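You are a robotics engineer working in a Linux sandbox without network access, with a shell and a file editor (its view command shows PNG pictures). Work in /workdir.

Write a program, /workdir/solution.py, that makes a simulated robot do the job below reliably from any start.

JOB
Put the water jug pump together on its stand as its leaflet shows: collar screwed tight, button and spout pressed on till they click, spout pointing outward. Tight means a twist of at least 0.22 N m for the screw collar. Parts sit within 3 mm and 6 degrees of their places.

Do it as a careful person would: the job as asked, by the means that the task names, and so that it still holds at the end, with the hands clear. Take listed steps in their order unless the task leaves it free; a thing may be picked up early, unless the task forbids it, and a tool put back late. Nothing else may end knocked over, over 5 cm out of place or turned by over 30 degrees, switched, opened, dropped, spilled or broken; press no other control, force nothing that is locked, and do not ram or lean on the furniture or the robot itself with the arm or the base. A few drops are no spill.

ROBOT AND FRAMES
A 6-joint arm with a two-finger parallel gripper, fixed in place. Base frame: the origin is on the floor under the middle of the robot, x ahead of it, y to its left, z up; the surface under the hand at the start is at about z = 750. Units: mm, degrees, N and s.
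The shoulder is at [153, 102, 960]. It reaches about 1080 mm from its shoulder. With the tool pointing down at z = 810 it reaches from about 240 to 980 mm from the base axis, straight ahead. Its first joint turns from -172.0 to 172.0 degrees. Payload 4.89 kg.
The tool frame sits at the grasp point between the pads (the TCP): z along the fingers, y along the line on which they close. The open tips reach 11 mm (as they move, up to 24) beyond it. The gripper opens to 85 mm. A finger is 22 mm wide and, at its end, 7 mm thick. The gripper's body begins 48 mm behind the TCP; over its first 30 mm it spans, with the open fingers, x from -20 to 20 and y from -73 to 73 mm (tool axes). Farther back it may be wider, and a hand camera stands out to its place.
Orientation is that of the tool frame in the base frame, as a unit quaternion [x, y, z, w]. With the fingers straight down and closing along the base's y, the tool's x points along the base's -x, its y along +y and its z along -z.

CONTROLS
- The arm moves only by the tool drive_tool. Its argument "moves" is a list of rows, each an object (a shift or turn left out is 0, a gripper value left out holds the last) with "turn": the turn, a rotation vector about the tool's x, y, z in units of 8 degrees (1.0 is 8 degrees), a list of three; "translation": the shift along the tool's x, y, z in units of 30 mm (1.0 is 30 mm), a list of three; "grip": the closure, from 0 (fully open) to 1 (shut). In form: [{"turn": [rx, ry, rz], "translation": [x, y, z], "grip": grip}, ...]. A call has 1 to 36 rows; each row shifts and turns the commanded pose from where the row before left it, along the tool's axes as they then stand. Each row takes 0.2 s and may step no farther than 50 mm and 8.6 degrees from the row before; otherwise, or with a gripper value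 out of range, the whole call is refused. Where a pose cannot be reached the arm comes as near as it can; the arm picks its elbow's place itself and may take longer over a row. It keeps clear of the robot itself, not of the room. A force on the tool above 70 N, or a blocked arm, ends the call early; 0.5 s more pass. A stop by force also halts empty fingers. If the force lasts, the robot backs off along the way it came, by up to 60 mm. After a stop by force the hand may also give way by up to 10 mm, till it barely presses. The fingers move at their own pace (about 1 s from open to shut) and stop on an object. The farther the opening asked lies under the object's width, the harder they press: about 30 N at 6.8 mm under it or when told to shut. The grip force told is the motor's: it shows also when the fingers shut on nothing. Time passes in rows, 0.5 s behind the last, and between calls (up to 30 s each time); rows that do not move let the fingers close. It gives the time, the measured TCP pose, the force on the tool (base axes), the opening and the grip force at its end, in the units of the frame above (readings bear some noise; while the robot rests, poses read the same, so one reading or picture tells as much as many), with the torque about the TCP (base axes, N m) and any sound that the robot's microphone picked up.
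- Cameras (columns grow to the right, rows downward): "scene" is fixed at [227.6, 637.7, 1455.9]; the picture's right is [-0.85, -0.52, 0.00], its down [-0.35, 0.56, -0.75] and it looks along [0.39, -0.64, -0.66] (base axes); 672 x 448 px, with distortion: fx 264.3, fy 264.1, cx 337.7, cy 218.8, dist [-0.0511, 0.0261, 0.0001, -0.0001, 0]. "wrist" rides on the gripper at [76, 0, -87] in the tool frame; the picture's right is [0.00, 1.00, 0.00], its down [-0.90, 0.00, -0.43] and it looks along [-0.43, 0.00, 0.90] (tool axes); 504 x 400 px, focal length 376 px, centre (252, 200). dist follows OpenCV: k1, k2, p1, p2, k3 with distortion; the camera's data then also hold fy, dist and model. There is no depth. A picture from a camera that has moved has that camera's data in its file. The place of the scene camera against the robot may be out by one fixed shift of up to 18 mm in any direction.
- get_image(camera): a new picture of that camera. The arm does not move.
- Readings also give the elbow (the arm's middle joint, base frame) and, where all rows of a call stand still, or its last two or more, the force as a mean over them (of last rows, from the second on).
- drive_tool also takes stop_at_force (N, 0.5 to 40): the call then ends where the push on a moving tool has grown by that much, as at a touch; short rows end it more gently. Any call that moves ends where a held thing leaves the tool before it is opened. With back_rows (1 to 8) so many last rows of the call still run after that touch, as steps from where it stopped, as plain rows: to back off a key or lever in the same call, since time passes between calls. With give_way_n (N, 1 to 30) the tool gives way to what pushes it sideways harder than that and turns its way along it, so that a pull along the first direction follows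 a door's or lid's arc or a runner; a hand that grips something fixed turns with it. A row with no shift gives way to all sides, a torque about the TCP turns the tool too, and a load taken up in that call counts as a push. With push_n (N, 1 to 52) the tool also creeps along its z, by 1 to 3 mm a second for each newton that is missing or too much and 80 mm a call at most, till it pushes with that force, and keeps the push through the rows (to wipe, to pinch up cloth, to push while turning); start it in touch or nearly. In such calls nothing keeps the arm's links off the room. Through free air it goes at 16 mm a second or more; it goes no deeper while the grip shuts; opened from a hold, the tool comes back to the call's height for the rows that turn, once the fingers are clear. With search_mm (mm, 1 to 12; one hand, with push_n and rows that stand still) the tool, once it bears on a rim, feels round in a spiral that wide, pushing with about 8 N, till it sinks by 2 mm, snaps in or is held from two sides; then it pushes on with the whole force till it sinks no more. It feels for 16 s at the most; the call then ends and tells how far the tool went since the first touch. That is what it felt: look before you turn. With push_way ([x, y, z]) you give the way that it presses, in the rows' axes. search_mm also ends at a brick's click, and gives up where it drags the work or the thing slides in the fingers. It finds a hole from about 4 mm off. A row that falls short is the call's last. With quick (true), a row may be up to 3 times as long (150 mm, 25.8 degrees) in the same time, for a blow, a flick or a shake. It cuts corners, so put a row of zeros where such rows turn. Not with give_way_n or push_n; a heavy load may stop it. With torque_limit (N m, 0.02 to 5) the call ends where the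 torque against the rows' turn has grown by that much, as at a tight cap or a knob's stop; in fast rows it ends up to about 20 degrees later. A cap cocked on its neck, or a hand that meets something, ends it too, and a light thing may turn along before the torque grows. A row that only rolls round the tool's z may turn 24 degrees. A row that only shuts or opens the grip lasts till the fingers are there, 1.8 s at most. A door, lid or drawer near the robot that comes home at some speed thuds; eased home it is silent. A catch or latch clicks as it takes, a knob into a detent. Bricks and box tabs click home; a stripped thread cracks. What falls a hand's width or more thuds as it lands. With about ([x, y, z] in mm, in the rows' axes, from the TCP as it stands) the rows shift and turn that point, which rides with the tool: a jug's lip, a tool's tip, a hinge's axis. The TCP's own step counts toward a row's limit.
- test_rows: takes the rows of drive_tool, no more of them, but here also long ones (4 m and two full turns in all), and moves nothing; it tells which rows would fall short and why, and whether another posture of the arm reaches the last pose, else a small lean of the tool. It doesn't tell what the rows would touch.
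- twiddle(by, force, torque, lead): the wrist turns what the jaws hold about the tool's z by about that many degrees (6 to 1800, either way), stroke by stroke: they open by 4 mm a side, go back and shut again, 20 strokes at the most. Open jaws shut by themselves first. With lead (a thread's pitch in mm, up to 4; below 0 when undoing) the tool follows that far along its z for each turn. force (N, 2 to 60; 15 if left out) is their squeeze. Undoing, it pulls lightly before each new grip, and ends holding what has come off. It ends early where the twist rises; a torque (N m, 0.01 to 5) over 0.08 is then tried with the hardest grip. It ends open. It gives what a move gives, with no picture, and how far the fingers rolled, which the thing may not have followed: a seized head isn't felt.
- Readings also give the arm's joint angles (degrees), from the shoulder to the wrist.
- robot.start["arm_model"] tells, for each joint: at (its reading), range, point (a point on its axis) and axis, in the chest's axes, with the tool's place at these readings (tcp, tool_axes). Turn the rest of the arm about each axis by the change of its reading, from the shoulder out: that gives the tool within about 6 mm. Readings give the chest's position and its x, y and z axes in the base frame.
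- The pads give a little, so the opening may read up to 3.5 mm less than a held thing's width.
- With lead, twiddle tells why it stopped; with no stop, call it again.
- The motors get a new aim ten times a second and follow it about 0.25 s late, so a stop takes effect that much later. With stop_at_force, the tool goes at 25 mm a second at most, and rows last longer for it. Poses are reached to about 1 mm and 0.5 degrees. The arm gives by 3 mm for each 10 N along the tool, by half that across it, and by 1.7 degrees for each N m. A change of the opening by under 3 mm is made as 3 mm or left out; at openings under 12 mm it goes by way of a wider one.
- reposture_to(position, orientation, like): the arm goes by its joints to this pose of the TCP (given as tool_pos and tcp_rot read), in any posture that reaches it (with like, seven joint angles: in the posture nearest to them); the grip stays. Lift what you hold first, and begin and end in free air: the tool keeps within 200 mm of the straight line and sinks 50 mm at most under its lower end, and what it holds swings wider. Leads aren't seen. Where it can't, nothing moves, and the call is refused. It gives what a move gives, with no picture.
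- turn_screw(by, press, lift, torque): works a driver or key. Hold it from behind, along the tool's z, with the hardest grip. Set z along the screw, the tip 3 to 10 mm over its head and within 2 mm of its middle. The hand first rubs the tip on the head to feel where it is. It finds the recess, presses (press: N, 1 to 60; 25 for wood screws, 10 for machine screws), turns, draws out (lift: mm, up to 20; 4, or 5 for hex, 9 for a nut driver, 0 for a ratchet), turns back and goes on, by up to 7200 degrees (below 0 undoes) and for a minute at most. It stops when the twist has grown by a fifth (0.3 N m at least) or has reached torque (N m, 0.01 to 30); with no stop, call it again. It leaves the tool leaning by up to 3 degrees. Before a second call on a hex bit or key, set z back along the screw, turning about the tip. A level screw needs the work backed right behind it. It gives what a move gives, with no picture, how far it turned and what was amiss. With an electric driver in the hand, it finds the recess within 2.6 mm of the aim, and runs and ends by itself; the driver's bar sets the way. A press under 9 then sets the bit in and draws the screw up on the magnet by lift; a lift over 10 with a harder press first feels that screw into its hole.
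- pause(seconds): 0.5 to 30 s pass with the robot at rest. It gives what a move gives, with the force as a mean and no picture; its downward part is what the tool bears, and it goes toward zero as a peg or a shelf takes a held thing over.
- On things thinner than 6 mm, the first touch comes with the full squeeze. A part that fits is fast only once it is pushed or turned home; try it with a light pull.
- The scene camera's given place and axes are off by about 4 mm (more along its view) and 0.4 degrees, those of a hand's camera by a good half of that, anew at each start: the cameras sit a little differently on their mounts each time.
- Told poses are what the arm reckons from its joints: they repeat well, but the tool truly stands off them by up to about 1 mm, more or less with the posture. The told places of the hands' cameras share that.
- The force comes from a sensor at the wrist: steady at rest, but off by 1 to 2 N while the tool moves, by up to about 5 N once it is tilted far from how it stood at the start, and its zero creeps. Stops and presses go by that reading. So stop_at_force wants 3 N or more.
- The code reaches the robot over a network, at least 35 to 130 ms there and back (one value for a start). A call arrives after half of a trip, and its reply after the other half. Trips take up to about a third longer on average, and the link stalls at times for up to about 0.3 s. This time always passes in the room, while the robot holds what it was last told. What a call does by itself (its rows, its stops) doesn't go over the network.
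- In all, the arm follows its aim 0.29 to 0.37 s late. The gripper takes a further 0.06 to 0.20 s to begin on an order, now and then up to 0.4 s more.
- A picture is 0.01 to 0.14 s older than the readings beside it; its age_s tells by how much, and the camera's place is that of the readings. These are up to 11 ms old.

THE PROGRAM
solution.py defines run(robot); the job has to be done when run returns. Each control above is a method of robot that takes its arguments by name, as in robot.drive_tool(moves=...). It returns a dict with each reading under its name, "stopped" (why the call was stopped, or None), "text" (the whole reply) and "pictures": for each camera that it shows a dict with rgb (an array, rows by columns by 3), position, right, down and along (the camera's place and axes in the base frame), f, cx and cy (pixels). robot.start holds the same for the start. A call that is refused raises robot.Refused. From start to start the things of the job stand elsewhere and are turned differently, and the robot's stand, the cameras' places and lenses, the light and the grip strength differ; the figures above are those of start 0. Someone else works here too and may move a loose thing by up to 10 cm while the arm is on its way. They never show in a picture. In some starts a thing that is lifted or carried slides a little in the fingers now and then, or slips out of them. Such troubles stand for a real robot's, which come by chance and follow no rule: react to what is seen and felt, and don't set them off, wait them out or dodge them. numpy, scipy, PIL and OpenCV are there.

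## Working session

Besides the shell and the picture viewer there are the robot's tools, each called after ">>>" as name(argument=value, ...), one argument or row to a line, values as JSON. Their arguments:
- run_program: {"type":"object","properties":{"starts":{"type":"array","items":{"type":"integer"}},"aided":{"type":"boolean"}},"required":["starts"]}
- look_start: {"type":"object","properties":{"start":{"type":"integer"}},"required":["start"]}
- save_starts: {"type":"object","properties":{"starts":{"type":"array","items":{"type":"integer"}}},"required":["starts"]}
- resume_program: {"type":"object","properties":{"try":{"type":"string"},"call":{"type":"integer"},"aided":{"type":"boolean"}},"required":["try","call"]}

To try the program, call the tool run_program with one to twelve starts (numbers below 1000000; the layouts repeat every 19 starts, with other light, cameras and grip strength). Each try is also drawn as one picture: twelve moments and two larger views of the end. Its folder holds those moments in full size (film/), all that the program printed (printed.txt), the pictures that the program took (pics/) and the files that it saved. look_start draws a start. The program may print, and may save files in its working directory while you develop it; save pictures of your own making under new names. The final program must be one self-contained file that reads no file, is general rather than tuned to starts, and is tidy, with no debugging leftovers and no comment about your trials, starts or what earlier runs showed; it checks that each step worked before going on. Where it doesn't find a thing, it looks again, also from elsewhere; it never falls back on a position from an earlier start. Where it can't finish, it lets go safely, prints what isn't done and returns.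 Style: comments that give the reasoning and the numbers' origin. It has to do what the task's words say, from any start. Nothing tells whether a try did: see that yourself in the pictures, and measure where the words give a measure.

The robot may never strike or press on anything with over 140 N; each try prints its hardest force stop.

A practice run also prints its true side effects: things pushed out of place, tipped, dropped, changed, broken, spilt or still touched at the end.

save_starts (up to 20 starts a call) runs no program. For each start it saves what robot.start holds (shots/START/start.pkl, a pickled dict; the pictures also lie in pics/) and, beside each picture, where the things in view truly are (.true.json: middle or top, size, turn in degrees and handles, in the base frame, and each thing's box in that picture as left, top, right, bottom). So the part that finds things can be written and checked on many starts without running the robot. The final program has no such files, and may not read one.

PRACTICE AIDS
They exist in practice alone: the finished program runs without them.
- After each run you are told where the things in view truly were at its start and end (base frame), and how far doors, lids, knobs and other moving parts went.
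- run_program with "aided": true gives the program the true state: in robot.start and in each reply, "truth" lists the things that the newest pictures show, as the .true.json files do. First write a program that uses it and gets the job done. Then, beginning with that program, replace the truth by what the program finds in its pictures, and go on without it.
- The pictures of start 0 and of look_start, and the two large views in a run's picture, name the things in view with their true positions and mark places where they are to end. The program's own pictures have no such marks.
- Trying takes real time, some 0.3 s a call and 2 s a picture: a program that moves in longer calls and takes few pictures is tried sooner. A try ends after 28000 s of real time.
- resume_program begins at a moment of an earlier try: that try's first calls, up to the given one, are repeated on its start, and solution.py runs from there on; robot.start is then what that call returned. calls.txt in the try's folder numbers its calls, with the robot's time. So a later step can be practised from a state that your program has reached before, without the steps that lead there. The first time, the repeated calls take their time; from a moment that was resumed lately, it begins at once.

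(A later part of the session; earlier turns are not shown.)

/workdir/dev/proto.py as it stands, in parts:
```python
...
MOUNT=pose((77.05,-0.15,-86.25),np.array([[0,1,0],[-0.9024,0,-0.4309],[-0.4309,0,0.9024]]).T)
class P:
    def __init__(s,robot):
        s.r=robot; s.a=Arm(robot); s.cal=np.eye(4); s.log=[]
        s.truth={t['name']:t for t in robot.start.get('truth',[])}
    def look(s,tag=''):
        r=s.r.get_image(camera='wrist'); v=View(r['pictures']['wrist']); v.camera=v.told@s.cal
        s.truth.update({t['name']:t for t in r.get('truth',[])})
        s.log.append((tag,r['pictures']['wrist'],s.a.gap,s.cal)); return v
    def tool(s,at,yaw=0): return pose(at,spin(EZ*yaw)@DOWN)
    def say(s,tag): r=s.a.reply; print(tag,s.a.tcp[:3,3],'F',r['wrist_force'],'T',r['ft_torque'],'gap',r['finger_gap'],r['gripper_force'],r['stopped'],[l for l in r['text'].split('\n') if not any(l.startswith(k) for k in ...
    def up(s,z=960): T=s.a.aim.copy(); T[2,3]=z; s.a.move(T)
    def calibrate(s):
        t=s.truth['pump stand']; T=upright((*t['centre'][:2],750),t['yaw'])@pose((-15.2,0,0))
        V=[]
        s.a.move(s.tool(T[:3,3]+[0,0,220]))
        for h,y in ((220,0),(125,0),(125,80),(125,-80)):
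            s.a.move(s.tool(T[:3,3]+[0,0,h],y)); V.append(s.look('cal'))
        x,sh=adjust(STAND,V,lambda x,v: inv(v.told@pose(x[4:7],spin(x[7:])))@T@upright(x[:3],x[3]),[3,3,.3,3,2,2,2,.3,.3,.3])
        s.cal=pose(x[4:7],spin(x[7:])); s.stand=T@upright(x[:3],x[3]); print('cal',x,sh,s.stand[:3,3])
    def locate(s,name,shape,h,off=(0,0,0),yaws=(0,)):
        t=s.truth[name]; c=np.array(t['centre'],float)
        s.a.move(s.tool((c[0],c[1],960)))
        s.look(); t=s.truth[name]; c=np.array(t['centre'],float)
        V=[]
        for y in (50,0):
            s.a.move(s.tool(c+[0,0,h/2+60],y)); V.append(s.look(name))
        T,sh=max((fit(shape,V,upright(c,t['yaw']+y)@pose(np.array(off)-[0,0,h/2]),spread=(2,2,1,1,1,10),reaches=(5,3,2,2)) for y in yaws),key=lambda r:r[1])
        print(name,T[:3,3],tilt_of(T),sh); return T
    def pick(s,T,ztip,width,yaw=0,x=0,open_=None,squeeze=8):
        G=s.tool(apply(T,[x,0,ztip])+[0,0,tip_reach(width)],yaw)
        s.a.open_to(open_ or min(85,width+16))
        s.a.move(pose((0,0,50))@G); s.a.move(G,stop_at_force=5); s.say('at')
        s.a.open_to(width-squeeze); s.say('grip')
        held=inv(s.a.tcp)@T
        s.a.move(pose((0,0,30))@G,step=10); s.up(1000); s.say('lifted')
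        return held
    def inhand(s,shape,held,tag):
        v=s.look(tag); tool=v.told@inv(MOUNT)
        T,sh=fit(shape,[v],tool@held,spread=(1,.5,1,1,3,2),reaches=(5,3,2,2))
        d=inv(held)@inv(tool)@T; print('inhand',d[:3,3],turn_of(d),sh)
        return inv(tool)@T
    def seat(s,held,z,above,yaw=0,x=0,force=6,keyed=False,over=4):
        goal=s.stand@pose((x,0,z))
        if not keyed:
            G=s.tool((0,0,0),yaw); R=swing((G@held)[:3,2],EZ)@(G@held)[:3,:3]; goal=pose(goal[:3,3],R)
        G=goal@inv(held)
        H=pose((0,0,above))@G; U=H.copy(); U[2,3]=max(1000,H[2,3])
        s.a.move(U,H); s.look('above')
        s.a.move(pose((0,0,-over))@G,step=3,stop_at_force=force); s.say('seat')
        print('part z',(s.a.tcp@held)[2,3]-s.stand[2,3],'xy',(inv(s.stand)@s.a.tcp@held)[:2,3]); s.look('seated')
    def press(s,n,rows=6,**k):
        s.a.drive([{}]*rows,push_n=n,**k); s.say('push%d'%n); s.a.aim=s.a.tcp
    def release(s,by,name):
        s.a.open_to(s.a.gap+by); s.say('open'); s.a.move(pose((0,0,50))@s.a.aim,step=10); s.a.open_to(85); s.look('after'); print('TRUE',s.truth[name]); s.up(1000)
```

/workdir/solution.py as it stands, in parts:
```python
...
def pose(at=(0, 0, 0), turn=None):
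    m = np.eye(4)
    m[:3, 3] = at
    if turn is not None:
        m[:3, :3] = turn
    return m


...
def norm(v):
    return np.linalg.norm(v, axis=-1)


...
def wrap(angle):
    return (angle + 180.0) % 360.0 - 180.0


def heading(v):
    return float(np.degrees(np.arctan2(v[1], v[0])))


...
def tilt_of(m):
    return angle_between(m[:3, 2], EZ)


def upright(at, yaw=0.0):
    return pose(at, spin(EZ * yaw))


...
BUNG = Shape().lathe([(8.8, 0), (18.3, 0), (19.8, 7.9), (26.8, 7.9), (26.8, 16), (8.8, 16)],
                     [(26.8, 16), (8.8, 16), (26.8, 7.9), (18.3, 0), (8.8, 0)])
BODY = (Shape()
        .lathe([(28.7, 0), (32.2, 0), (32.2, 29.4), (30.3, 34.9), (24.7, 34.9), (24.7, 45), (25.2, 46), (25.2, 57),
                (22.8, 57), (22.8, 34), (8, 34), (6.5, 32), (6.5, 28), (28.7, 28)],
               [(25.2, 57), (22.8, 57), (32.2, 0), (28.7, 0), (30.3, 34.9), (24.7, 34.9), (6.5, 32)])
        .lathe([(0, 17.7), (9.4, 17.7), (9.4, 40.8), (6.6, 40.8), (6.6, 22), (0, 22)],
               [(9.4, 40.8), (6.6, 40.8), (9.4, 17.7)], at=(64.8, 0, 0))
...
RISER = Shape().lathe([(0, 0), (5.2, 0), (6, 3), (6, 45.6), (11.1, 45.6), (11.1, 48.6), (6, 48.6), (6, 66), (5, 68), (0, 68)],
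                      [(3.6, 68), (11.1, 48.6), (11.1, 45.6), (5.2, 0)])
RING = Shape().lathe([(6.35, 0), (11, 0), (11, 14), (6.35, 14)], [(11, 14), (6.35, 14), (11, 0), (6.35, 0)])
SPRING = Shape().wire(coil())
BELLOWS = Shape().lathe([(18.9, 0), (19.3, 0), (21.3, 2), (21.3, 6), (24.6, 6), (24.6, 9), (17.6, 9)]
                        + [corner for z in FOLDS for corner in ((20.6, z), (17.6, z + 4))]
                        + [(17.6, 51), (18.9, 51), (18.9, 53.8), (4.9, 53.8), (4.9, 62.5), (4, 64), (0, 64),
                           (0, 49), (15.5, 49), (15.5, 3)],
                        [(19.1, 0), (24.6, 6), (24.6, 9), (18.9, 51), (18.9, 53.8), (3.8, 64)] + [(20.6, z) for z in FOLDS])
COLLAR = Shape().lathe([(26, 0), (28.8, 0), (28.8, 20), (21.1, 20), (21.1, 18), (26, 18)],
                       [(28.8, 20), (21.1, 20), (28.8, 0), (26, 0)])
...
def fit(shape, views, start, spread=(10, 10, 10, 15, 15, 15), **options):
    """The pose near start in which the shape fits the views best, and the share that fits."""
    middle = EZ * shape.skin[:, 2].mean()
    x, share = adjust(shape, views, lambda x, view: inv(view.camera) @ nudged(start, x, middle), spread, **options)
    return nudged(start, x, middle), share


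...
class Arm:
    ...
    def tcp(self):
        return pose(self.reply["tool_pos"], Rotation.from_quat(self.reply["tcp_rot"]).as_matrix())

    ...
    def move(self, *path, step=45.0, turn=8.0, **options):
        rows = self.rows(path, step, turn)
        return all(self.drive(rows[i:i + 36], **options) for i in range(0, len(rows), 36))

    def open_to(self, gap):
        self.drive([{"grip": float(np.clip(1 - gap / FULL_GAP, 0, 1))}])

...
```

View /workdir/start0/pics/000_scene.png

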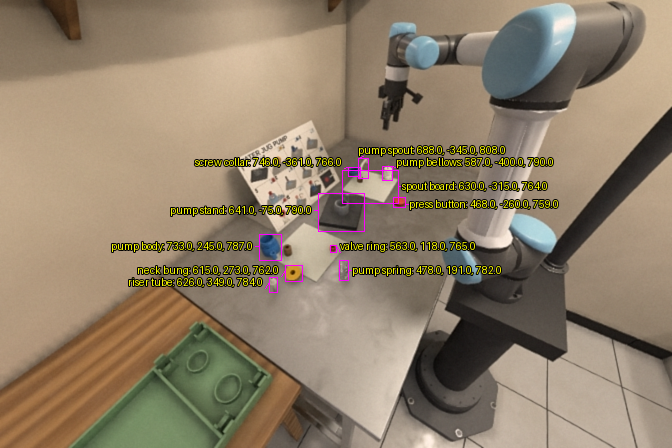

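View /workdir/runs/009_start14/film.png

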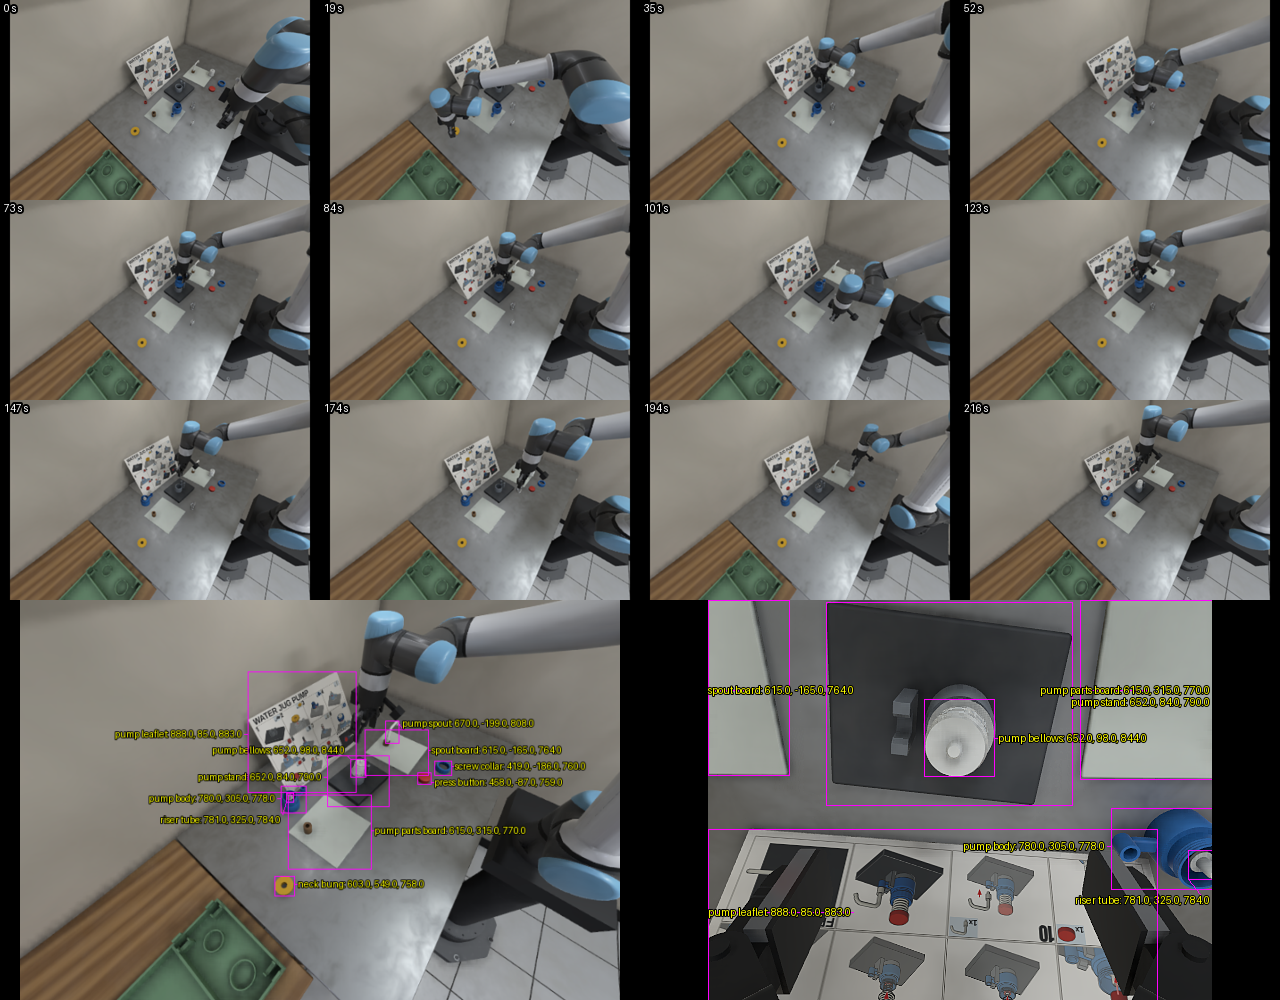

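```bash
cd /workdir && cat > dev/showlog.py <<'E'
import sys,pickle,cv2,numpy as np
L=pickle.load(open(sys.argv[1]+'/log.pkl','rb'))
sel=eval(sys.argv[2]) if len(sys.argv)>2 else range(len(L))
sc=float(sys.argv[3]) if len(sys.argv)>3 else 0.6
ims=[]
for i in sel:
    if i>=len(L): continue
    e=L[i]; im=e[1]['rgb'][::-1,::-1,::-1].copy(); im=cv2.resize(im,None,fx=sc,fy=sc,interpolation=cv2.INTER_AREA if sc<1 else cv2.INTER_CUBIC)
    cv2.putText(im,'%d %s'%(i,e[0]),(3,14),0,0.5,(0,255,255),1); ims.append(im)
n=int(1850//ims[0].shape[1])
while len(ims)%n: ims.append(ims[0]*0)
cv2.imwrite('pics/log.png',np.vstack([np.hstack(ims[i:i+n]) for i in range(0,len(ims),n)]))
print(len(L),[e[0] for e in L])
E
python3 dev/showlog.py runs/009_start14 "range(14,32)"
```

```text
46 ['cal', 'cal', 'cal', 'cal', '', 'neck bung', 'neck bung', 'bung held', 'above', 'seated', 'after', '', 'pump body', 'pump body', 'body held', 'above', 'seated', 'after', '', 'riser tube', 'riser tube', 'riser held', 'above', 'seated', 'after', '', 'valve ring', 'valve ring', 'ring held', 'above', 'seated', 'after', '', 'pump spring', 'pump spring', 'spring held', 'above', 'seated', 'after', '', 'pump bellows', 'pump bellows', 'bellows held', 'above', 'seated', 'after']
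```

View /workdir/pics/log.png

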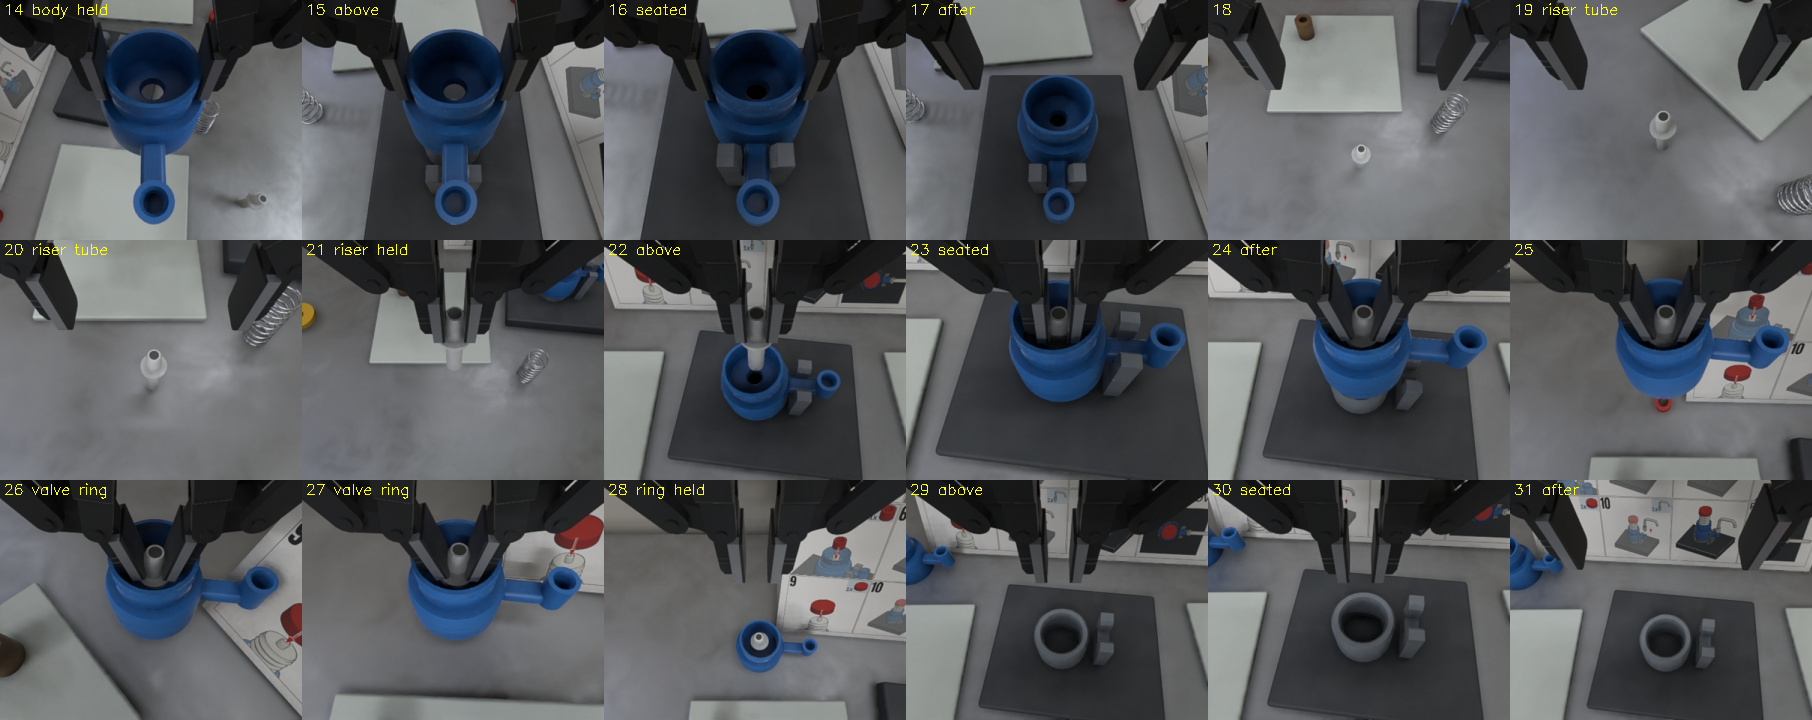

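```bash
cd /workdir && python3 - <<'E'
import re
s=open('dev/proto.py').read()
old=s[s.index("    def locate("):s.index("    def pick(")]
new='''    def locate(s,name,shape,h,off=(0,0,0),yaws=(0,)):
        for k in range(4):
            t=s.truth[name]; c=np.array(t['centre'],float)
            s.a.move(s.tool((c[0],c[1],960)))
            s.look(); t=s.truth[name]; c=np.array(t['centre'],float)
            V=[]
            for y in (50,0):
                s.a.move(s.tool(c+[0,0,h/2+60],y)); V.append(s.look(name))
            if norm(np.array(s.truth[name]['centre'])-c)<2: break
            print('moved',name); s.up()
        T,sh=max((fit(shape,V,upright(c,t['yaw']+y)@pose(np.array(off)-[0,0,h/2]),spread=(2,2,1,1,1,10),reaches=(5,3,2,2)) for y in yaws),key=lambda r:r[1])
        print(name,T[:3,3],tilt_of(T),sh); return T
'''
s=s.replace(old,new)
s=s.replace("s.a.open_to(s.a.gap+by); s.say('open'); s.a.move(pose((0,0,50))@s.a.aim,step=10); s.a.open_to(85);","s.a.open_to(s.a.gap+by); s.say('open'); s.a.move(pose((0,0,60))@s.a.aim,step=10); s.a.open_to(85);")
open('dev/proto.py','w').write(s)
E
cat > dev/p3.py <<'E'
def job(s):
    a=s.a; s.calibrate(); s.up(); sy=heading(s.stand[:3,0])
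    T=s.locate('neck bung',BUNG,16); h=s.pick(T,8.5,53.5); h=s.inhand(BUNG,h,'bung held')
    s.seat(h,57.3,25,yaw=sy+180); s.press(15); print((a.tcp@h)[2,3]-750); s.release(8,'neck bung')
    T=s.locate('pump body',BODY,57,(-21,0,0)); h=s.pick(T,37,50,yaw=wrap(heading(T[:3,0])+180)); h=s.inhand(BODY,h,'body held')
    s.seat(h,40,45,keyed=True); s.press(15); print((a.tcp@h)[2,3]-750); s.release(8,'pump body')
    zb=s.truth['pump body']['foot_top_z'][0]-750
    T=s.locate('riser tube',RISER,68); h=s.pick(T,60,12); h=s.inhand(RISER,h,'riser held')
    s.seat(h,zb+34-45.6,75); s.press(6); print((a.tcp@h)[2,3]-750); s.release(4,'riser tube')
    T=s.locate('valve ring',RING,14); h=s.pick(T,8,22); h=s.inhand(RING,h,'ring held')
    s.seat(h,zb+49.5,25,over=0); s.release(5,'valve ring')
    a.open_to(14); G=s.tool(s.stand[:3,3]+[0,0,zb+51+24]); a.move(pose((0,0,25))@G); a.move(pose((0,0,-2))@G,step=3,stop_at_force=8); s.say('ringpush'); s.press(10); s.look('ringpush'); print(s.truth['valve ring'],a.tcp[2,3]-24-750-zb); s.up(1000)
    T=s.locate('pump spring',SPRING,65); h=s.pick(T,40,29); h=s.inhand(SPRING,h,'spring held')
    s.seat(h,zb+34,35); s.release(8,'pump spring')
    T=s.locate('pump bellows',BELLOWS,64); h=s.pick(T,30,41); h=s.inhand(BELLOWS,h,'bellows held')
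    s.seat(h,zb+51,60); s.press(8); print((a.tcp@h)[2,3]-750-zb); s.release(8,'pump bellows')
    T=s.locate('screw collar',COLLAR,20); h=s.pick(T,10,57.6); h=s.inhand(COLLAR,h,'collar held')
    s.seat(h,zb+42,85); s.press(8); print((a.tcp@h)[2,3]-750-zb)
    print(s.stand,zb,h,s.cal)
E
cat src/[a-e]_*.py dev/proto.py dev/p3.py > solution.py
```

```text
(no output)
```

>>> run_program(
  starts=[14],
  aided=true,
)

```text
start 14: the program crashed; ended at 0 s after 0 calls; force stops 0; side effects: none; picture: runs/010_start14/film.png
truly, at the start (base frame, mm): pump stand middle [652.0, 84.0, 790.0], turned -96.0 degrees; neck bung middle [683.0, 525.0, 758.0], turned 90.0 degrees; pump body middle [568.0, 265.0, 786.0], turned 96.0 degrees; riser tube middle [438.0, 277.0, 784.0], turned 75.0 degrees; valve ring middle [780.0, 328.0, 757.0], turned 76.0 degrees; pump spring middle [497.0, 161.0, 782.0], turned -57.0 degrees; pump bellows middle [531.0, -226.0, 790.0], turned -80.0 degrees; screw collar middle [419.0, -186.0, 760.0], turned 152.0 degrees; press button middle [458.0, -87.0, 759.0], turned -167.0 degrees; pump spout middle [670.0, -199.0, 808.0], turned -90.0 degrees; pump parts board middle [615.0, 315.0, 770.0], turned -90.0 degrees
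truly, at the end (base frame, mm): pump stand middle [652.0, 84.0, 790.0], turned -96.0 degrees; neck bung middle [683.0, 525.0, 758.0], turned 90.0 degrees; pump body middle [568.0, 265.0, 786.0], turned 96.0 degrees; riser tube middle [438.0, 277.0, 784.0], turned 75.0 degrees; valve ring middle [780.0, 328.0, 757.0], turned 76.0 degrees; pump spring middle [497.0, 161.0, 782.0], turned -57.0 degrees; pump bellows middle [531.0, -226.0, 790.0], turned -80.0 degrees; screw collar middle [419.0, -186.0, 760.0], turned 152.0 degrees; press button middle [458.0, -87.0, 759.0], turned -167.0 degrees; pump spout middle [670.0, -199.0, 808.0], turned -90.0 degrees; pump parts board middle [615.0, 315.0, 770.0], turned -90.0 degrees
Traceback (most recent call last):
KeyError: 'run'
```

```bash
cd /workdir && cat >> dev/proto.py <<'E'
def run(robot):
    s=P(robot)
    try: job(s)
    finally: pickle.dump(s.log,open('log.pkl','wb'))
E
cat src/[a-e]_*.py dev/proto.py dev/p3.py > solution.py
```

```text
(no output)
```

>>> run_program(
  starts=[14],
  aided=true,
)

```text
start 14: the program ran to its end; ended at 256 s after 171 calls; force stops 0; side effects: pu collar is still touched; picture: runs/011_start14/film.png
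truly, at the start (base frame, mm): pump stand middle [652.0, 84.0, 790.0], turned -96.0 degrees; neck bung middle [683.0, 525.0, 758.0], turned 90.0 degrees; pump body middle [568.0, 265.0, 786.0], turned 96.0 degrees; riser tube middle [438.0, 277.0, 784.0], turned 75.0 degrees; valve ring middle [780.0, 328.0, 757.0], turned 76.0 degrees; pump spring middle [497.0, 161.0, 782.0], turned -57.0 degrees; pump bellows middle [531.0, -226.0, 790.0], turned -80.0 degrees; screw collar middle [419.0, -186.0, 760.0], turned 152.0 degrees; press button middle [458.0, -87.0, 759.0], turned -167.0 degrees; pump spout middle [670.0, -199.0, 808.0], turned -90.0 degrees; pump parts board middle [615.0, 315.0, 770.0], turned -90.0 degrees
truly, at the end (base frame, mm): pump stand middle [652.0, 84.0, 790.0], turned -96.0 degrees; neck bung middle [652.0, 295.0, 766.0], turned 164.0 degrees; pump body middle [652.0, 79.0, 817.0], turned -96.0 degrees; pump bellows middle [656.0, 103.0, 870.0], turned -84.0 degrees; screw collar middle [656.0, 99.0, 885.0], turned 152.0 degrees; press button middle [458.0, -87.0, 759.0], turned -167.0 degrees; pump spout middle [670.0, -199.0, 808.0], turned -90.0 degrees; pump leaflet middle [878.0, 84.0, 883.0], turned -91.0 degrees; pump parts board middle [615.0, 315.0, 770.0], turned -90.0 degrees; spout board middle [615.0, -165.0, 764.0], turned -90.0 degrees
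 -0.06, 0.93]']
TRUE {'name': 'pump spring', 'centre': [653.0, 104.0, 854.0], 'size': [30.0, 30.0, 65.0], 'yaw': -56.0, 'tilt': 5, 'foot_top_z': [820.0, 888.0]}
pump bellows [ 530.53 -227.03  757.38] 0.4149822863857903 0.5796273995378973
at [ 529.6 -227.1  810.5] F [0.0, -0.2, 0.2] T [0.02, 0.02, -0.01] gap 56.8 0.1 None []
grip [ 529.5 -227.1  810.6] F [0.1, -0.2, 0.6] T [0.02, 0.03, -0.01] gap 39.6 19.7 None ['mean force: [-0.05, -0.28, 0.59]']
lifted [ 529.3 -227.  1000.6] F [0.0, -0.3, -0.1] T [0.03, 0.02, -0.03] gap 39.6 19.1 None []
inhand [ 0.23 -0.38  0.9 ] [-0.24  0.05  0.08] 0.6091835756322856
seat [653.1  98.  938.9] F [-0.4, -0.2, 0.5] T [0.03, -0.07, 0.0] gap 39.6 19.7 stopped in row 6: the force on the tool changed by as much as was asked; the commanded pose now lies on the row's line, as far along as the tool got []
part z 136.72698466990948 xy [-0.26  0.18]
push8 [653.4  97.9 938.8] F [-0.9, 0.0, 7.3] T [0.08, 0.08, 0.0] gap 39.6 19.3 None ['mean force: [-0.9, -0.24, 7.03]']
102.49720675687922
open [653.4  98.  938.9] F [-0.1, -0.2, 0.5] T [0.0, -0.01, 0.0] gap 48.0 0.0 None ['mean force: [-0.21, -0.28, 0.73]']
TRUE {'name': 'pump bellows', 'centre': [655.0, 105.0, 870.0], 'size': [49.0, 49.0, 64.0], 'yaw': -85.0, 'tilt': 5, 'foot_top_z': [836.0, 904.0]}
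screw collar [ 418.43 -187.35  749.67] 0.4364729809269738 0.642835544228249
at [ 419.8 -188.7  780.3] F [0.2, -0.2, 0.5] T [0.01, 0.04, -0.01] gap 74.0 0.0 None []
grip [ 419.8 -188.6  780.4] F [0.0, -0.2, 0.7] T [0.01, 0.01, 0.0] gap 58.9 32.6 None ['mean force: [-0.05, -0.15, 0.65]']
lifted [ 419.7 -188.2 1001.1] F [0.1, 0.1, 0.1] T [-0.02, 0.03, -0.03] gap 58.9 33.0 None []
inhand [-0.1   1.17  0.88] [-0.11 -0.32  0.03] 0.4886449484125622
seat [656.7  98.1 905.4] F [0.0, -0.5, 2.1] T [0.12, -0.06, -0.02] gap 58.9 32.6 stopped in row 14: the force on the tool changed by as much as was asked; the commanded pose now lies on the row's line, as far along as the tool got []
part z 125.66237233979075 xy [-0.34  0.85]
push8 [657.   98.1 905.2] F [0.3, 1.0, 7.3] T [0.2, -0.09, -0.03] gap 58.9 32.3 None ['mean force: [0.41, 1.07, 6.35]']
91.32625773892096
[[ -0.11   0.99   0.   654.23]
 [ -0.99  -0.11   0.    97.85]
 [  0.     0.     1.   749.87]
 [  0.     0.     0.     1.  ]] 34.0 [[ 0.88  0.47 -0.01  1.76]
 [ 0.47 -0.88 -0.01  0.3 ]
 [-0.01  0.   -1.   29.86]
 [ 0.    0.    0.    1.  ]] [[ 1.    0.    0.    0.75]
 [-0.    1.   -0.    3.39]
 [-0.    0.    1.   -4.89]
 [ 0.    0.    0.    1.  ]]
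```

```bash
cd /workdir && cut -c1-220 runs/011_start14/printed.txt | head -60; python3 dev/showlog.py runs/011_start14 "range(4,34)"
```

```text
cal [ 1.19  0.77 -0.13 -0.49  0.75  3.39 -4.89  0.01  0.07 -0.05] 0.7518291855148456 [654.23  97.85 749.87]
neck bung [684.92 524.3  750.05] 0.4763572491217477 0.9128057202102681
at [685.2 523.9 779.6] F [-0.3, -0.3, 0.4] T [0.03, -0.03, 0.0] gap 69.2 0.0 None []
grip [685.1 523.9 779.7] F [-0.4, -0.4, 0.2] T [0.04, -0.06, 0.01] gap 52.8 25.6 None ['mean force: [-0.38, -0.39, 0.55]']
lifted [ 685.2  524.1 1000.7] F [-0.3, -0.2, -0.3] T [0.02, -0.03, -0.03] gap 52.8 25.5 None []
inhand [-0.43 -0.07  0.07] [-0.35  0.25 -0.01] 0.7693613232982721
seat [654.9 100.2 837.3] F [-0.3, -0.6, 1.0] T [0.01, -0.05, -0.02] gap 45.2 0.1 stopped in row 33: the force on the tool changed by as much as was asked; the commanded pose now lies on the row's line, as far along as th
part z 57.85433462709477 xy [-1.97  0.51]
push15 [655.4 100.3 836.9] F [-2.9, -0.2, 14.0] T [0.01, 0.13, -0.02] gap 46.4 2.9 None ['mean force: [-2.36, -0.36, 12.61]']
57.32355155528569
open [655.2 100.3 837.3] F [-0.3, -0.2, 0.7] T [0.02, -0.05, 0.0] gap 54.0 0.1 None ['mean force: [-0.49, -0.15, 0.8]']
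TRUE {'name': 'neck bung', 'centre': [652.0, 295.0, 766.0], 'size': [53.0, 53.0, 16.0], 'yaw': 164.0, 'tilt': 0, 'foot_top_z': [758.0, 774.0]}
pump body [571.08 242.74 757.89] 0.35706616433405597 0.7479527771569933
at [570.8 243.4 816.6] F [-0.2, -0.2, 0.7] T [0.02, -0.02, 0.0] gap 66.0 0.0 None []
grip [570.8 243.4 816.7] F [-0.2, -0.3, 0.5] T [0.03, -0.06, 0.01] gap 50.0 25.5 None ['mean force: [-0.06, -0.14, 0.66]']
lifted [ 571.   242.4 1000.3] F [0.1, -0.4, -0.5] T [0.05, 0.02, -0.01] gap 50.0 25.9 None []
inhand [0.33 0.18 0.5 ] [0.12 0.06 0.14] 0.7378471267607826
seat [655.   98.3 846.7] F [0.4, -0.1, 1.0] T [-0.01, 0.04, 0.01] gap 50.0 25.6 stopped in row 17: the force on the tool changed by as much as was asked; the commanded pose now lies on the row's line, as far along as the
part z 38.5252940188102 xy [-0.92  0.55]
push15 [654.7  99.2 845.4] F [-2.9, 3.4, 14.2] T [0.12, 0.11, 0.0] gap 50.0 26.0 None ['mean force: [-1.62, 3.5, 11.39]']
37.097327234661066
open [654.7  99.2 845.4] F [0.1, -0.3, 0.4] T [0.05, 0.02, 0.01] gap 58.0 0.1 None ['mean force: [-0.13, -0.29, 0.62]']
TRUE {'name': 'pump body', 'centre': [652.0, 79.0, 817.0], 'size': [106.0, 64.0, 57.0], 'yaw': -97.0, 'tilt': 5, 'foot_top_z': [784.0, 850.0]}
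riser tube [438.69 276.02 749.91] 0.15695787427060204 0.6511844885476059
at [438.6 275.8 834.8] F [-0.5, -0.3, 0.6] T [0.03, -0.08, 0.0] gap 27.6 0.0 None []
grip [438.6 275.9 834.8] F [-0.8, -0.3, 0.8] T [0.04, -0.12, -0.01] gap 12.0 24.7 None ['mean force: [-0.53, -0.45, 0.71]']
lifted [ 438.5  275.9 1000.9] F [-0.4, -0.1, -0.2] T [0.01, -0.03, -0.03] gap 12.0 24.8 None []
inhand [ 0.37 -0.26  0.26] [-0.25 -0.6  -0.01] 0.5610930724273435
seat [654.3  98.4 861.7] F [0.1, 0.2, 1.2] T [0.0, -0.03, 0.01] gap 12.0 24.9 stopped in row 27: the force on the tool changed by as much as was asked; the commanded pose now lies on the row's line, as far along as the t
part z 27.19609360104573 xy [-0.11 -0.02]
push6 [654.1  98.4 861.7] F [-0.4, 0.5, 5.2] T [0.0, 0.01, -0.01] gap 12.0 24.5 None ['mean force: [0.05, 0.89, 4.84]']
27.066008936733056
open [654.2  98.7 862.2] F [0.3, 0.7, 1.6] T [-0.01, 0.02, -0.01] gap 15.2 0.1 None ['mean force: [0.25, 0.6, 1.52]']
TRUE {'name': 'riser tube', 'centre': [654.0, 99.0, 810.0], 'size': [22.0, 22.0, 68.0], 'yaw': 75.0, 'tilt': 5, 'foot_top_z': [775.0, 845.0]}
valve ring [780.83 326.78 750.54] 0.6559101887456007 0.8651603013825415
at [781.  326.4 780.6] F [-0.2, -0.4, 0.6] T [0.05, -0.02, 0.0] gap 37.6 0.1 None []
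grip [780.9 326.5 780.6] F [-0.1, -0.1, 0.3] T [0.01, 0.0, 0.0] gap 21.2 25.8 None ['mean force: [-0.14, -0.24, 0.48]']
lifted [780.3 326.4 997.7] F [-0.1, -0.4, 0.0] T [0.04, -0.01, -0.03] gap 21.2 25.7 None []
inhand [-0.24 -0.02  0.09] [-0.09 -0.18  0.  ] 0.6068648487282563
seat [655.   97.4 873.7] F [0.0, -0.1, 0.6] T [0.01, -0.01, 0.0] gap 21.2 25.2 stopped in row 7: the force on the tool changed by as much as was asked; the commanded pose now lies on the row's line, as far along as the t
part z 93.86784269283919 xy [0.68 0.26]
open [654.9  97.5 873.7] F [0.2, 0.0, 0.5] T [0.0, 0.03, 0.0] gap 26.4 0.1 None ['mean force: [0.16, -0.15, 0.44]']
TRUE {'name': 'valve ring', 'centre': [654.0, 99.0, 845.0], 'size': [22.0, 22.0, 14.0], 'yaw': 71.0, 'tilt': 24, 'foot_top_z': [833.0, 856.0]}
ringpush [654.6  98.2 874.1] F [-0.3, -0.4, 1.9] T [0.06, -0.02, -0.01] gap 14.0 0.2 stopped in row 7: the force on the tool changed by as much as was asked; the commanded pose now lies on the row's line, as far along as
push10 [654.9  97.9 873.7] F [-1.2, 0.4, 9.1] T [-0.02, 0.01, -0.01] gap 14.0 0.2 None ['mean force: [-0.62, 0.43, 8.13]']
{'name': 'valve ring', 'centre': [654.0, 97.0, 845.0], 'size': [22.0, 22.0, 14.0], 'yaw': 70.0, 'tilt': 24, 'foot_top_z': [833.0, 857.0]} 65.70000000000005
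pump spring [496.79 161.   750.2 ] 0.6884113242891008 0.6155338237942793
at [496.8 159.7 814.8] F [-0.3, -0.2, 0.4] T [0.03, -0.03, 0.01] gap 44.8 0.0 None []
grip [496.8 159.7 814.8] F [0.1, -0.4, 0.4] T [0.06, 0.02, 0.0] gap 29.6 31.8 None ['mean force: [-0.11, -0.37, 0.51]']
lifted [ 497.5  159.2 1001. ] F [-0.4, 0.1, 0.4] T [-0.05, -0.04, -0.05] gap 29.6 32.4 None []
inhand [0.1  0.37 0.42] [0.75 0.12 0.05] 0.61349767837032
seat [654.3  97.3 903.7] F [0.5, -0.2, 2.0] T [0.02, -0.02, 0.0] gap 29.6 32.5 stopped in row 8: the force on the tool changed by as much as was asked; the commanded pose now lies on the row's line, as far along as the t
part z 89.64337647732236 xy [-0.15  0.42]
open [654.2  97.4 903.7] F [0.0, -0.1, 0.9] T [0.01, 0.01, -0.01] gap 37.6 0.1 None ['mean force: [-0.01, -0.06, 0.93]']
TRUE {'name': 'pump spring', 'centre': [653.0, 104.0, 854.0], 'size': [30.0, 30.0, 65.0], 'yaw': -56.0, 'tilt': 5, 'foot_top_z': [820.0, 888.0]}
pump bellows [ 530.53 -227.03  757.38] 0.4149822863857903 0.5796273995378973
at [ 529.6 -227.1  810.5] F [0.0, -0.2, 0.2] T [0.02, 0.02, -0.01] gap 56.8 0.1 None []
grip [ 529.5 -227.1  810.6] F [0.1, -0.2, 0.6] T [0.02, 0.03, -0.01] gap 39.6 19.7 None ['mean force: [-0.05, -0.28, 0.59]']
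lifted [ 529.3 -227.  1000.6] F [0.0, -0.3, -0.1] T [0.03, 0.02, -0.03] gap 39.6 19.1 None []
inhand [ 0.23 -0.38  0.9 ] [-0.24  0.05  0.08] 0.6091835756322856
53 ['cal', 'cal', 'cal', 'cal', '', 'neck bung', 'neck bung', 'bung held', 'above', 'seated', 'after', '', 'pump body', 'pump body', 'body held', 'above', 'seated', 'after', '', 'riser tube', 'riser tube', 'riser held', 'above', 'seated', 'after', '', 'valve ring', 'valve ring', 'ring held', 'above', 'seated', 'after', 'ringpush', '', 'pump spring', 'pump spring', 'spring held', 'above', 'seated', 'after', '', 'pump bellows', 'pump bellows', 'bellows held', 'above', 'seated', 'after', '', 'screw collar', 'screw collar', 'collar held', 'above', 'seated']
```

View /workdir/pics/log.png

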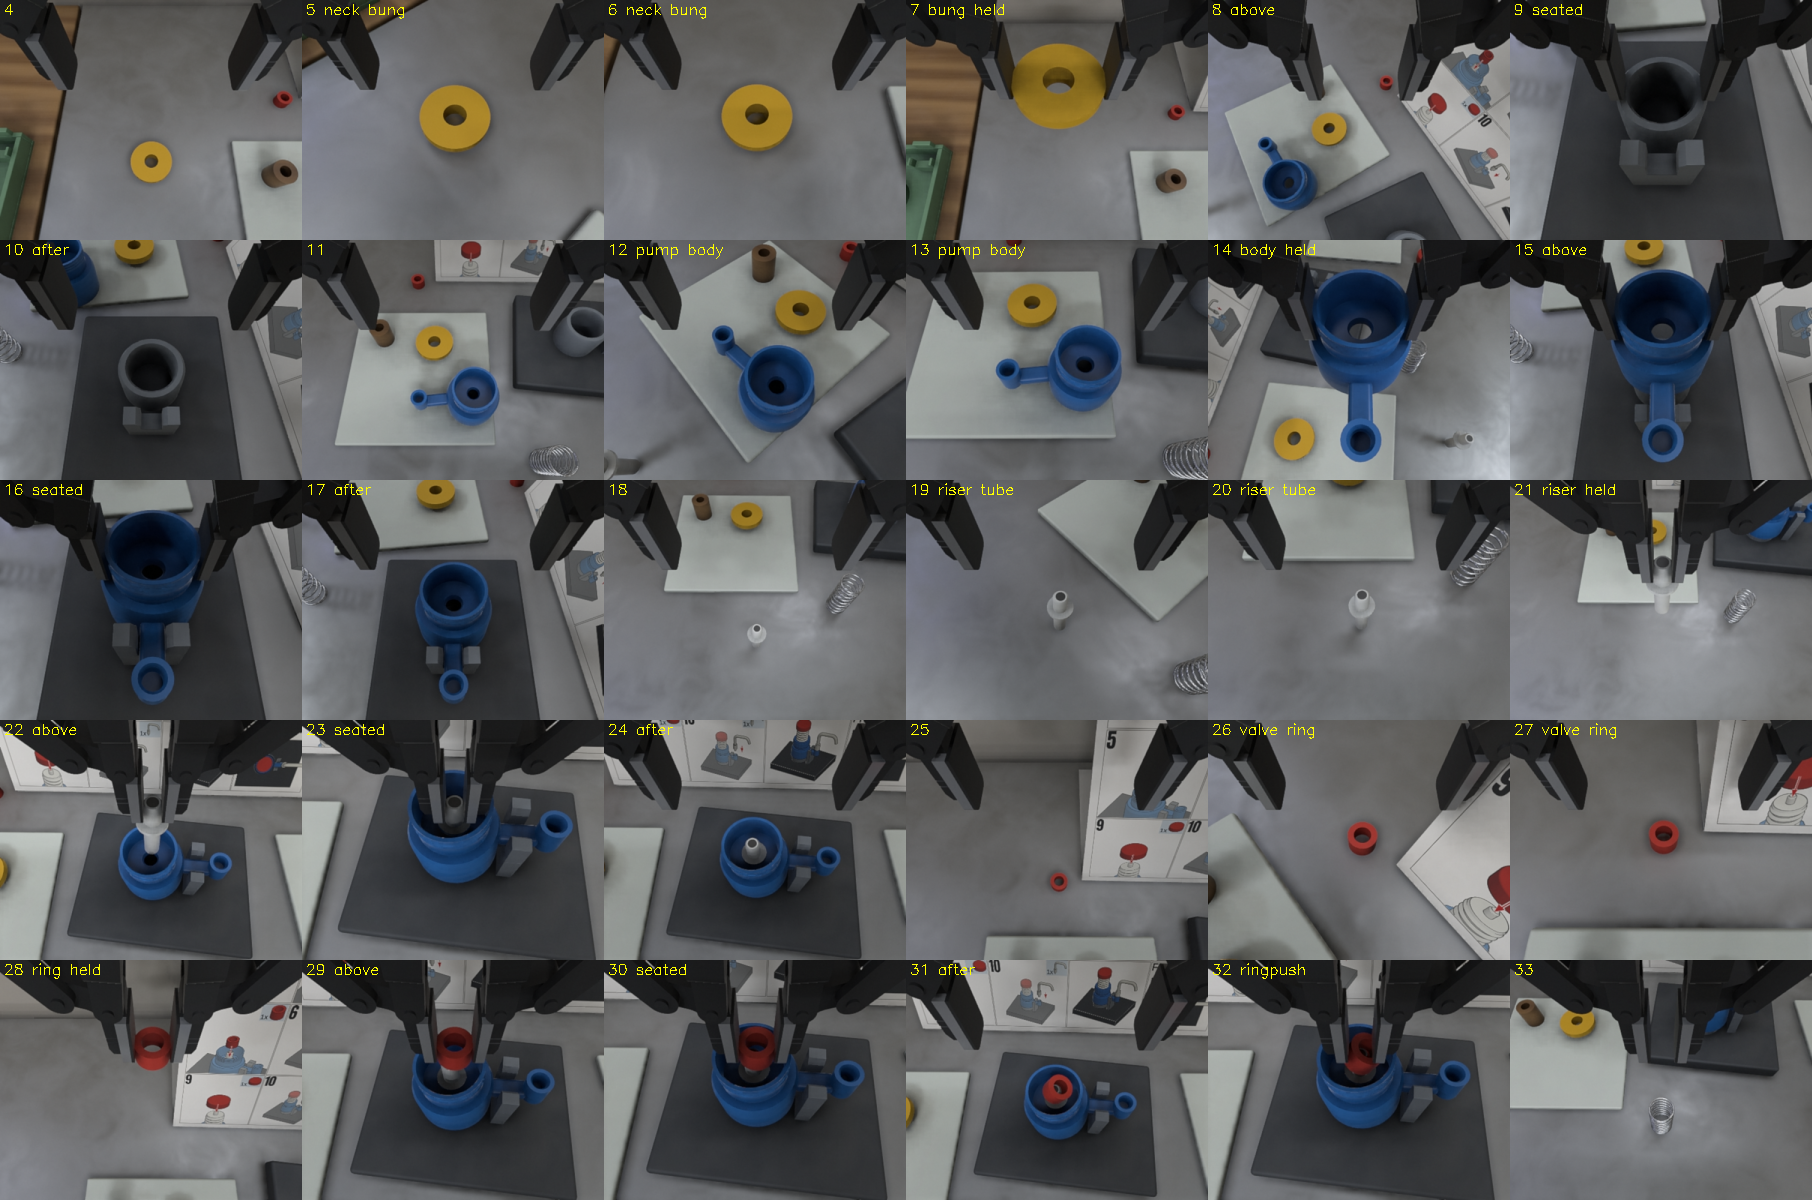

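```bash
cd /workdir && python3 - <<'E'
s=open('dev/proto.py').read()
s=s.replace("s.a.move(U,H); s.look('above')","s.a.move(U,H); s.look('above')\n        if s.a.reply['gripper_force']<5 or s.a.reply['stopped']: s.say('LOST'); s.a.open_to(85); s.look('lost'); raise Lost")
s=s.replace("class P:","class Lost(Exception): pass\nclass P:")
open('dev/proto.py','w').write(s)
E
cat > dev/p3.py <<'E'
def job(s):
    a=s.a; s.calibrate(); s.up(); sy=heading(s.stand[:3,0]); Z=[44]
    def bung():
        T=s.locate('neck bung',BUNG,16); h=s.pick(T,8.5,53.5); h=s.inhand(BUNG,h,'bung held')
        s.seat(h,57.3,25,yaw=sy+180); s.press(15); print((a.tcp@h)[2,3]-750); s.release(8,'neck bung')
    def body():
        T=s.locate('pump body',BODY,57,(-21,0,0)); h=s.pick(T,37,50,yaw=wrap(heading(T[:3,0])+180)); h=s.inhand(BODY,h,'body held')
        s.seat(h,40,45,keyed=True); s.press(15); print((a.tcp@h)[2,3]-750); s.release(8,'pump body')
        Z[0]=s.truth['pump body']['centre'][2]-28.5-750
    def riser():
        zb=Z[0]
        T=s.locate('riser tube',RISER,68); h=s.pick(T,60,12); h=s.inhand(RISER,h,'riser held')
        s.seat(h,zb+34-45.6,75); s.press(6); print((a.tcp@h)[2,3]-750); s.release(4,'riser tube')
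    def ring():
        zb=Z[0]
        T=s.locate('valve ring',RING,14); h=s.pick(T,8,22); h=s.inhand(RING,h,'ring held')
        s.seat(h,zb+49.5,25,over=0)
        if a.reply['stopped']: s.press(8,search_mm=3); print((a.tcp@h)[2,3]-750-zb)
        s.release(5,'valve ring')
        a.open_to(14); G=s.tool(s.stand[:3,3]+[0,0,zb+51+24]); a.move(pose((0,0,25))@G); a.move(pose((0,0,-2))@G,step=3,stop_at_force=8); s.say('ringpush'); s.press(10); s.look('ringpush'); print(s.truth['valve ring'],a.tcp[2,3]-24-750-zb); s.up(1000)
    def spring():
        zb=Z[0]
        T=s.locate('pump spring',SPRING,65); h=s.pick(T,40,29); h=s.inhand(SPRING,h,'spring held')
        s.seat(h,zb+34,35); s.release(8,'pump spring')
    def bellows():
        zb=Z[0]
        T=s.locate('pump bellows',BELLOWS,64); h=s.pick(T,30,41); h=s.inhand(BELLOWS,h,'bellows held')
        s.seat(h,zb+51,60); s.press(8); print((a.tcp@h)[2,3]-750-zb); s.release(8,'pump bellows')
    def collar():
        zb=Z[0]
        T=s.locate('screw collar',COLLAR,20); h=s.pick(T,10,57.6); h=s.inhand(COLLAR,h,'collar held')
        s.seat(h,zb+42,85); s.press(8); print((a.tcp@h)[2,3]-750-zb)
        print(s.stand,zb,h,s.cal)
    for f in (bung,body,riser,ring,spring,bellows,collar):
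        for k in range(3):
            try: f(); break
            except Lost: pass
E
cat src/[a-e]_*.py dev/proto.py dev/p3.py > solution.py
```

```text
(no output)
```

>>> run_program(
  starts=[0],
  aided=true,
)

```text
start 0: the program ran to its end; ended at 337 s after 226 calls; force stops 0; side effects: pu collar is still touched; picture: runs/012_start0/film.png
truly, at the start (base frame, mm): pump stand middle [641.0, -75.0, 790.0], turned -71.0 degrees; neck bung middle [615.0, 273.0, 762.0], turned 123.0 degrees; pump body middle [733.0, 245.0, 787.0], turned 148.0 degrees; riser tube middle [626.0, 349.0, 784.0], turned -124.0 degrees; valve ring middle [563.0, 118.0, 765.0], turned -31.0 degrees; pump spring middle [478.0, 191.0, 782.0], turned -27.0 degrees; pump bellows middle [587.0, -400.0, 790.0], turned 161.0 degrees; screw collar middle [746.0, -361.0, 766.0], turned -79.0 degrees; press button middle [468.0, -260.0, 759.0], turned -175.0 degrees; pump spout middle [688.0, -345.0, 808.0], turned -85.0 degrees; spout board middle [630.0, -315.0, 764.0], turned -85.0 degrees
truly, at the end (base frame, mm): pump stand middle [554.0, -79.0, 790.0], turned -69.0 degrees; neck bung middle [614.0, 282.0, 758.0], turned 120.0 degrees; pump body middle [739.0, -65.0, 778.0], turned -91.0 degrees; riser tube middle [582.0, 308.0, 760.0], turned -17.0 degrees; valve ring middle [642.0, -61.0, 757.0], turned -9.0 degrees; pump spring middle [645.0, 46.0, 764.0], turned 90.0 degrees; pump bellows middle [669.0, -25.0, 772.0], turned 95.0 degrees; screw collar middle [637.0, -60.0, 810.0], turned -79.0 degrees; press button middle [468.0, -260.0, 759.0], turned -175.0 degrees; pump spout middle [688.0, -345.0, 808.0], turned -85.0 degrees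; pump leaflet middle [875.0, -60.0, 883.0], turned -92.0 degrees; pump parts board middle [636.0, 159.0, 770.0], turned -90.0 degrees; spout board middle [630.0, -315.0, 764.0], turned -85.0 degrees
9.4 None []
part z 28.827810614484406 xy [0.16 0.15]
open [634.3 -59.7 842.2] F [0.6, 0.2, 0.4] T [-0.02, 0.08, 0.01] gap 37.4 0.0 None ['mean force: [0.61, 0.14, 0.58]']
TRUE {'name': 'pump spring', 'centre': [645.0, 46.0, 765.0], 'size': [30.0, 30.0, 65.0], 'yaw': 91.0, 'tilt': 90, 'foot_top_z': [746.0, 783.0]}
pump bellows [ 586.37 -399.81  756.75] 0.6784437969811665 0.4296606565524257
at [ 587.  -400.2  808.3] F [0.4, 0.5, 0.7] T [-0.07, 0.05, 0.02] gap 56.9 0.1 None []
grip [ 587.  -400.2  808.4] F [0.4, 0.4, 0.9] T [-0.07, 0.05, 0.02] gap 40.3 28.3 None ['mean force: [0.26, 0.53, 1.07]']
lifted [ 587.4 -400.3  999.1] F [0.1, 0.5, -0.3] T [-0.06, 0.02, 0.0] gap 40.3 28.9 None []
inhand [ 0.65 -0.36  1.42] [-0.41  0.14  0.1 ] 0.5467013252315334
seat [636.2 -61.1 846.7] F [0.0, 0.3, 0.0] T [-0.04, 0.0, 0.01] gap 40.3 29.3 None []
part z 46.52204515228175 xy [ 0.78 -0.37]
push8 [636.3 -60.8 829.3] F [0.7, 0.6, 0.2] T [-0.09, 0.1, 0.01] gap 40.3 28.9 None ['mean force: [0.4, 0.46, 0.27]']
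29.57489806304966
open [636.1 -60.8 829.3] F [0.3, 0.9, 0.5] T [-0.12, 0.04, 0.01] gap 48.2 0.0 None ['mean force: [0.47, 0.76, 0.46]']
TRUE {'name': 'pump bellows', 'centre': [669.0, -25.0, 772.0], 'size': [49.0, 49.0, 64.0], 'yaw': 95.0, 'tilt': 96, 'foot_top_z': [736.0, 808.0]}
screw collar [ 744.3  -360.42  754.37] 1.4338117100427852 0.3182173242500776
at [ 744.1 -361.2  785. ] F [0.5, 0.4, 0.5] T [-0.05, 0.08, 0.02] gap 73.1 0.2 None []
grip [ 744.1 -361.2  785.1] F [0.5, 0.4, 0.9] T [-0.05, 0.07, 0.01] gap 58.0 23.4 None ['mean force: [0.55, 0.46, 0.72]']
lifted [ 742.9 -360.7 1000.7] F [-0.3, 1.0, -0.4] T [-0.15, -0.06, -0.01] gap 58.0 24.0 None []
inhand [-0.26 -0.72  0.38] [-0.78  1.56  0.02] 0.24278421703294817
seat [633.8 -59.2 829.3] F [0.3, 0.5, 1.0] T [-0.06, 0.01, 0.0] gap 58.0 24.0 stopped in row 29: the force on the tool changed by as much as was asked; the commanded pose now lies on the row's line, as far along as the tool got []
part z 49.01610407637122 xy [-0.48 -0.39]
push8 [634.1 -59.5 828.8] F [-1.1, -1.0, 8.7] T [0.08, -0.03, 0.02] gap 58.0 23.8 None ['mean force: [-0.53, -0.59, 6.68]']
48.975807052128744
[[  0.33   0.95   0.   635.18]
 [ -0.95   0.33   0.   -59.28]
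 [  0.     0.     1.   749.95]
 [  0.     0.     0.     1.  ]] -0.5 [[-0.18 -0.98 -0.05  0.79]
 [-0.98  0.18 -0.02  0.84]
 [ 0.03  0.05 -1.   30.32]
 [ 0.    0.    0.    1.  ]] [[ 1.   -0.    0.    0.34]
 [ 0.    1.    0.01 -0.84]
 [-0.   -0.01  1.   -2.72]
 [ 0.    0.    0.    1.  ]]
```

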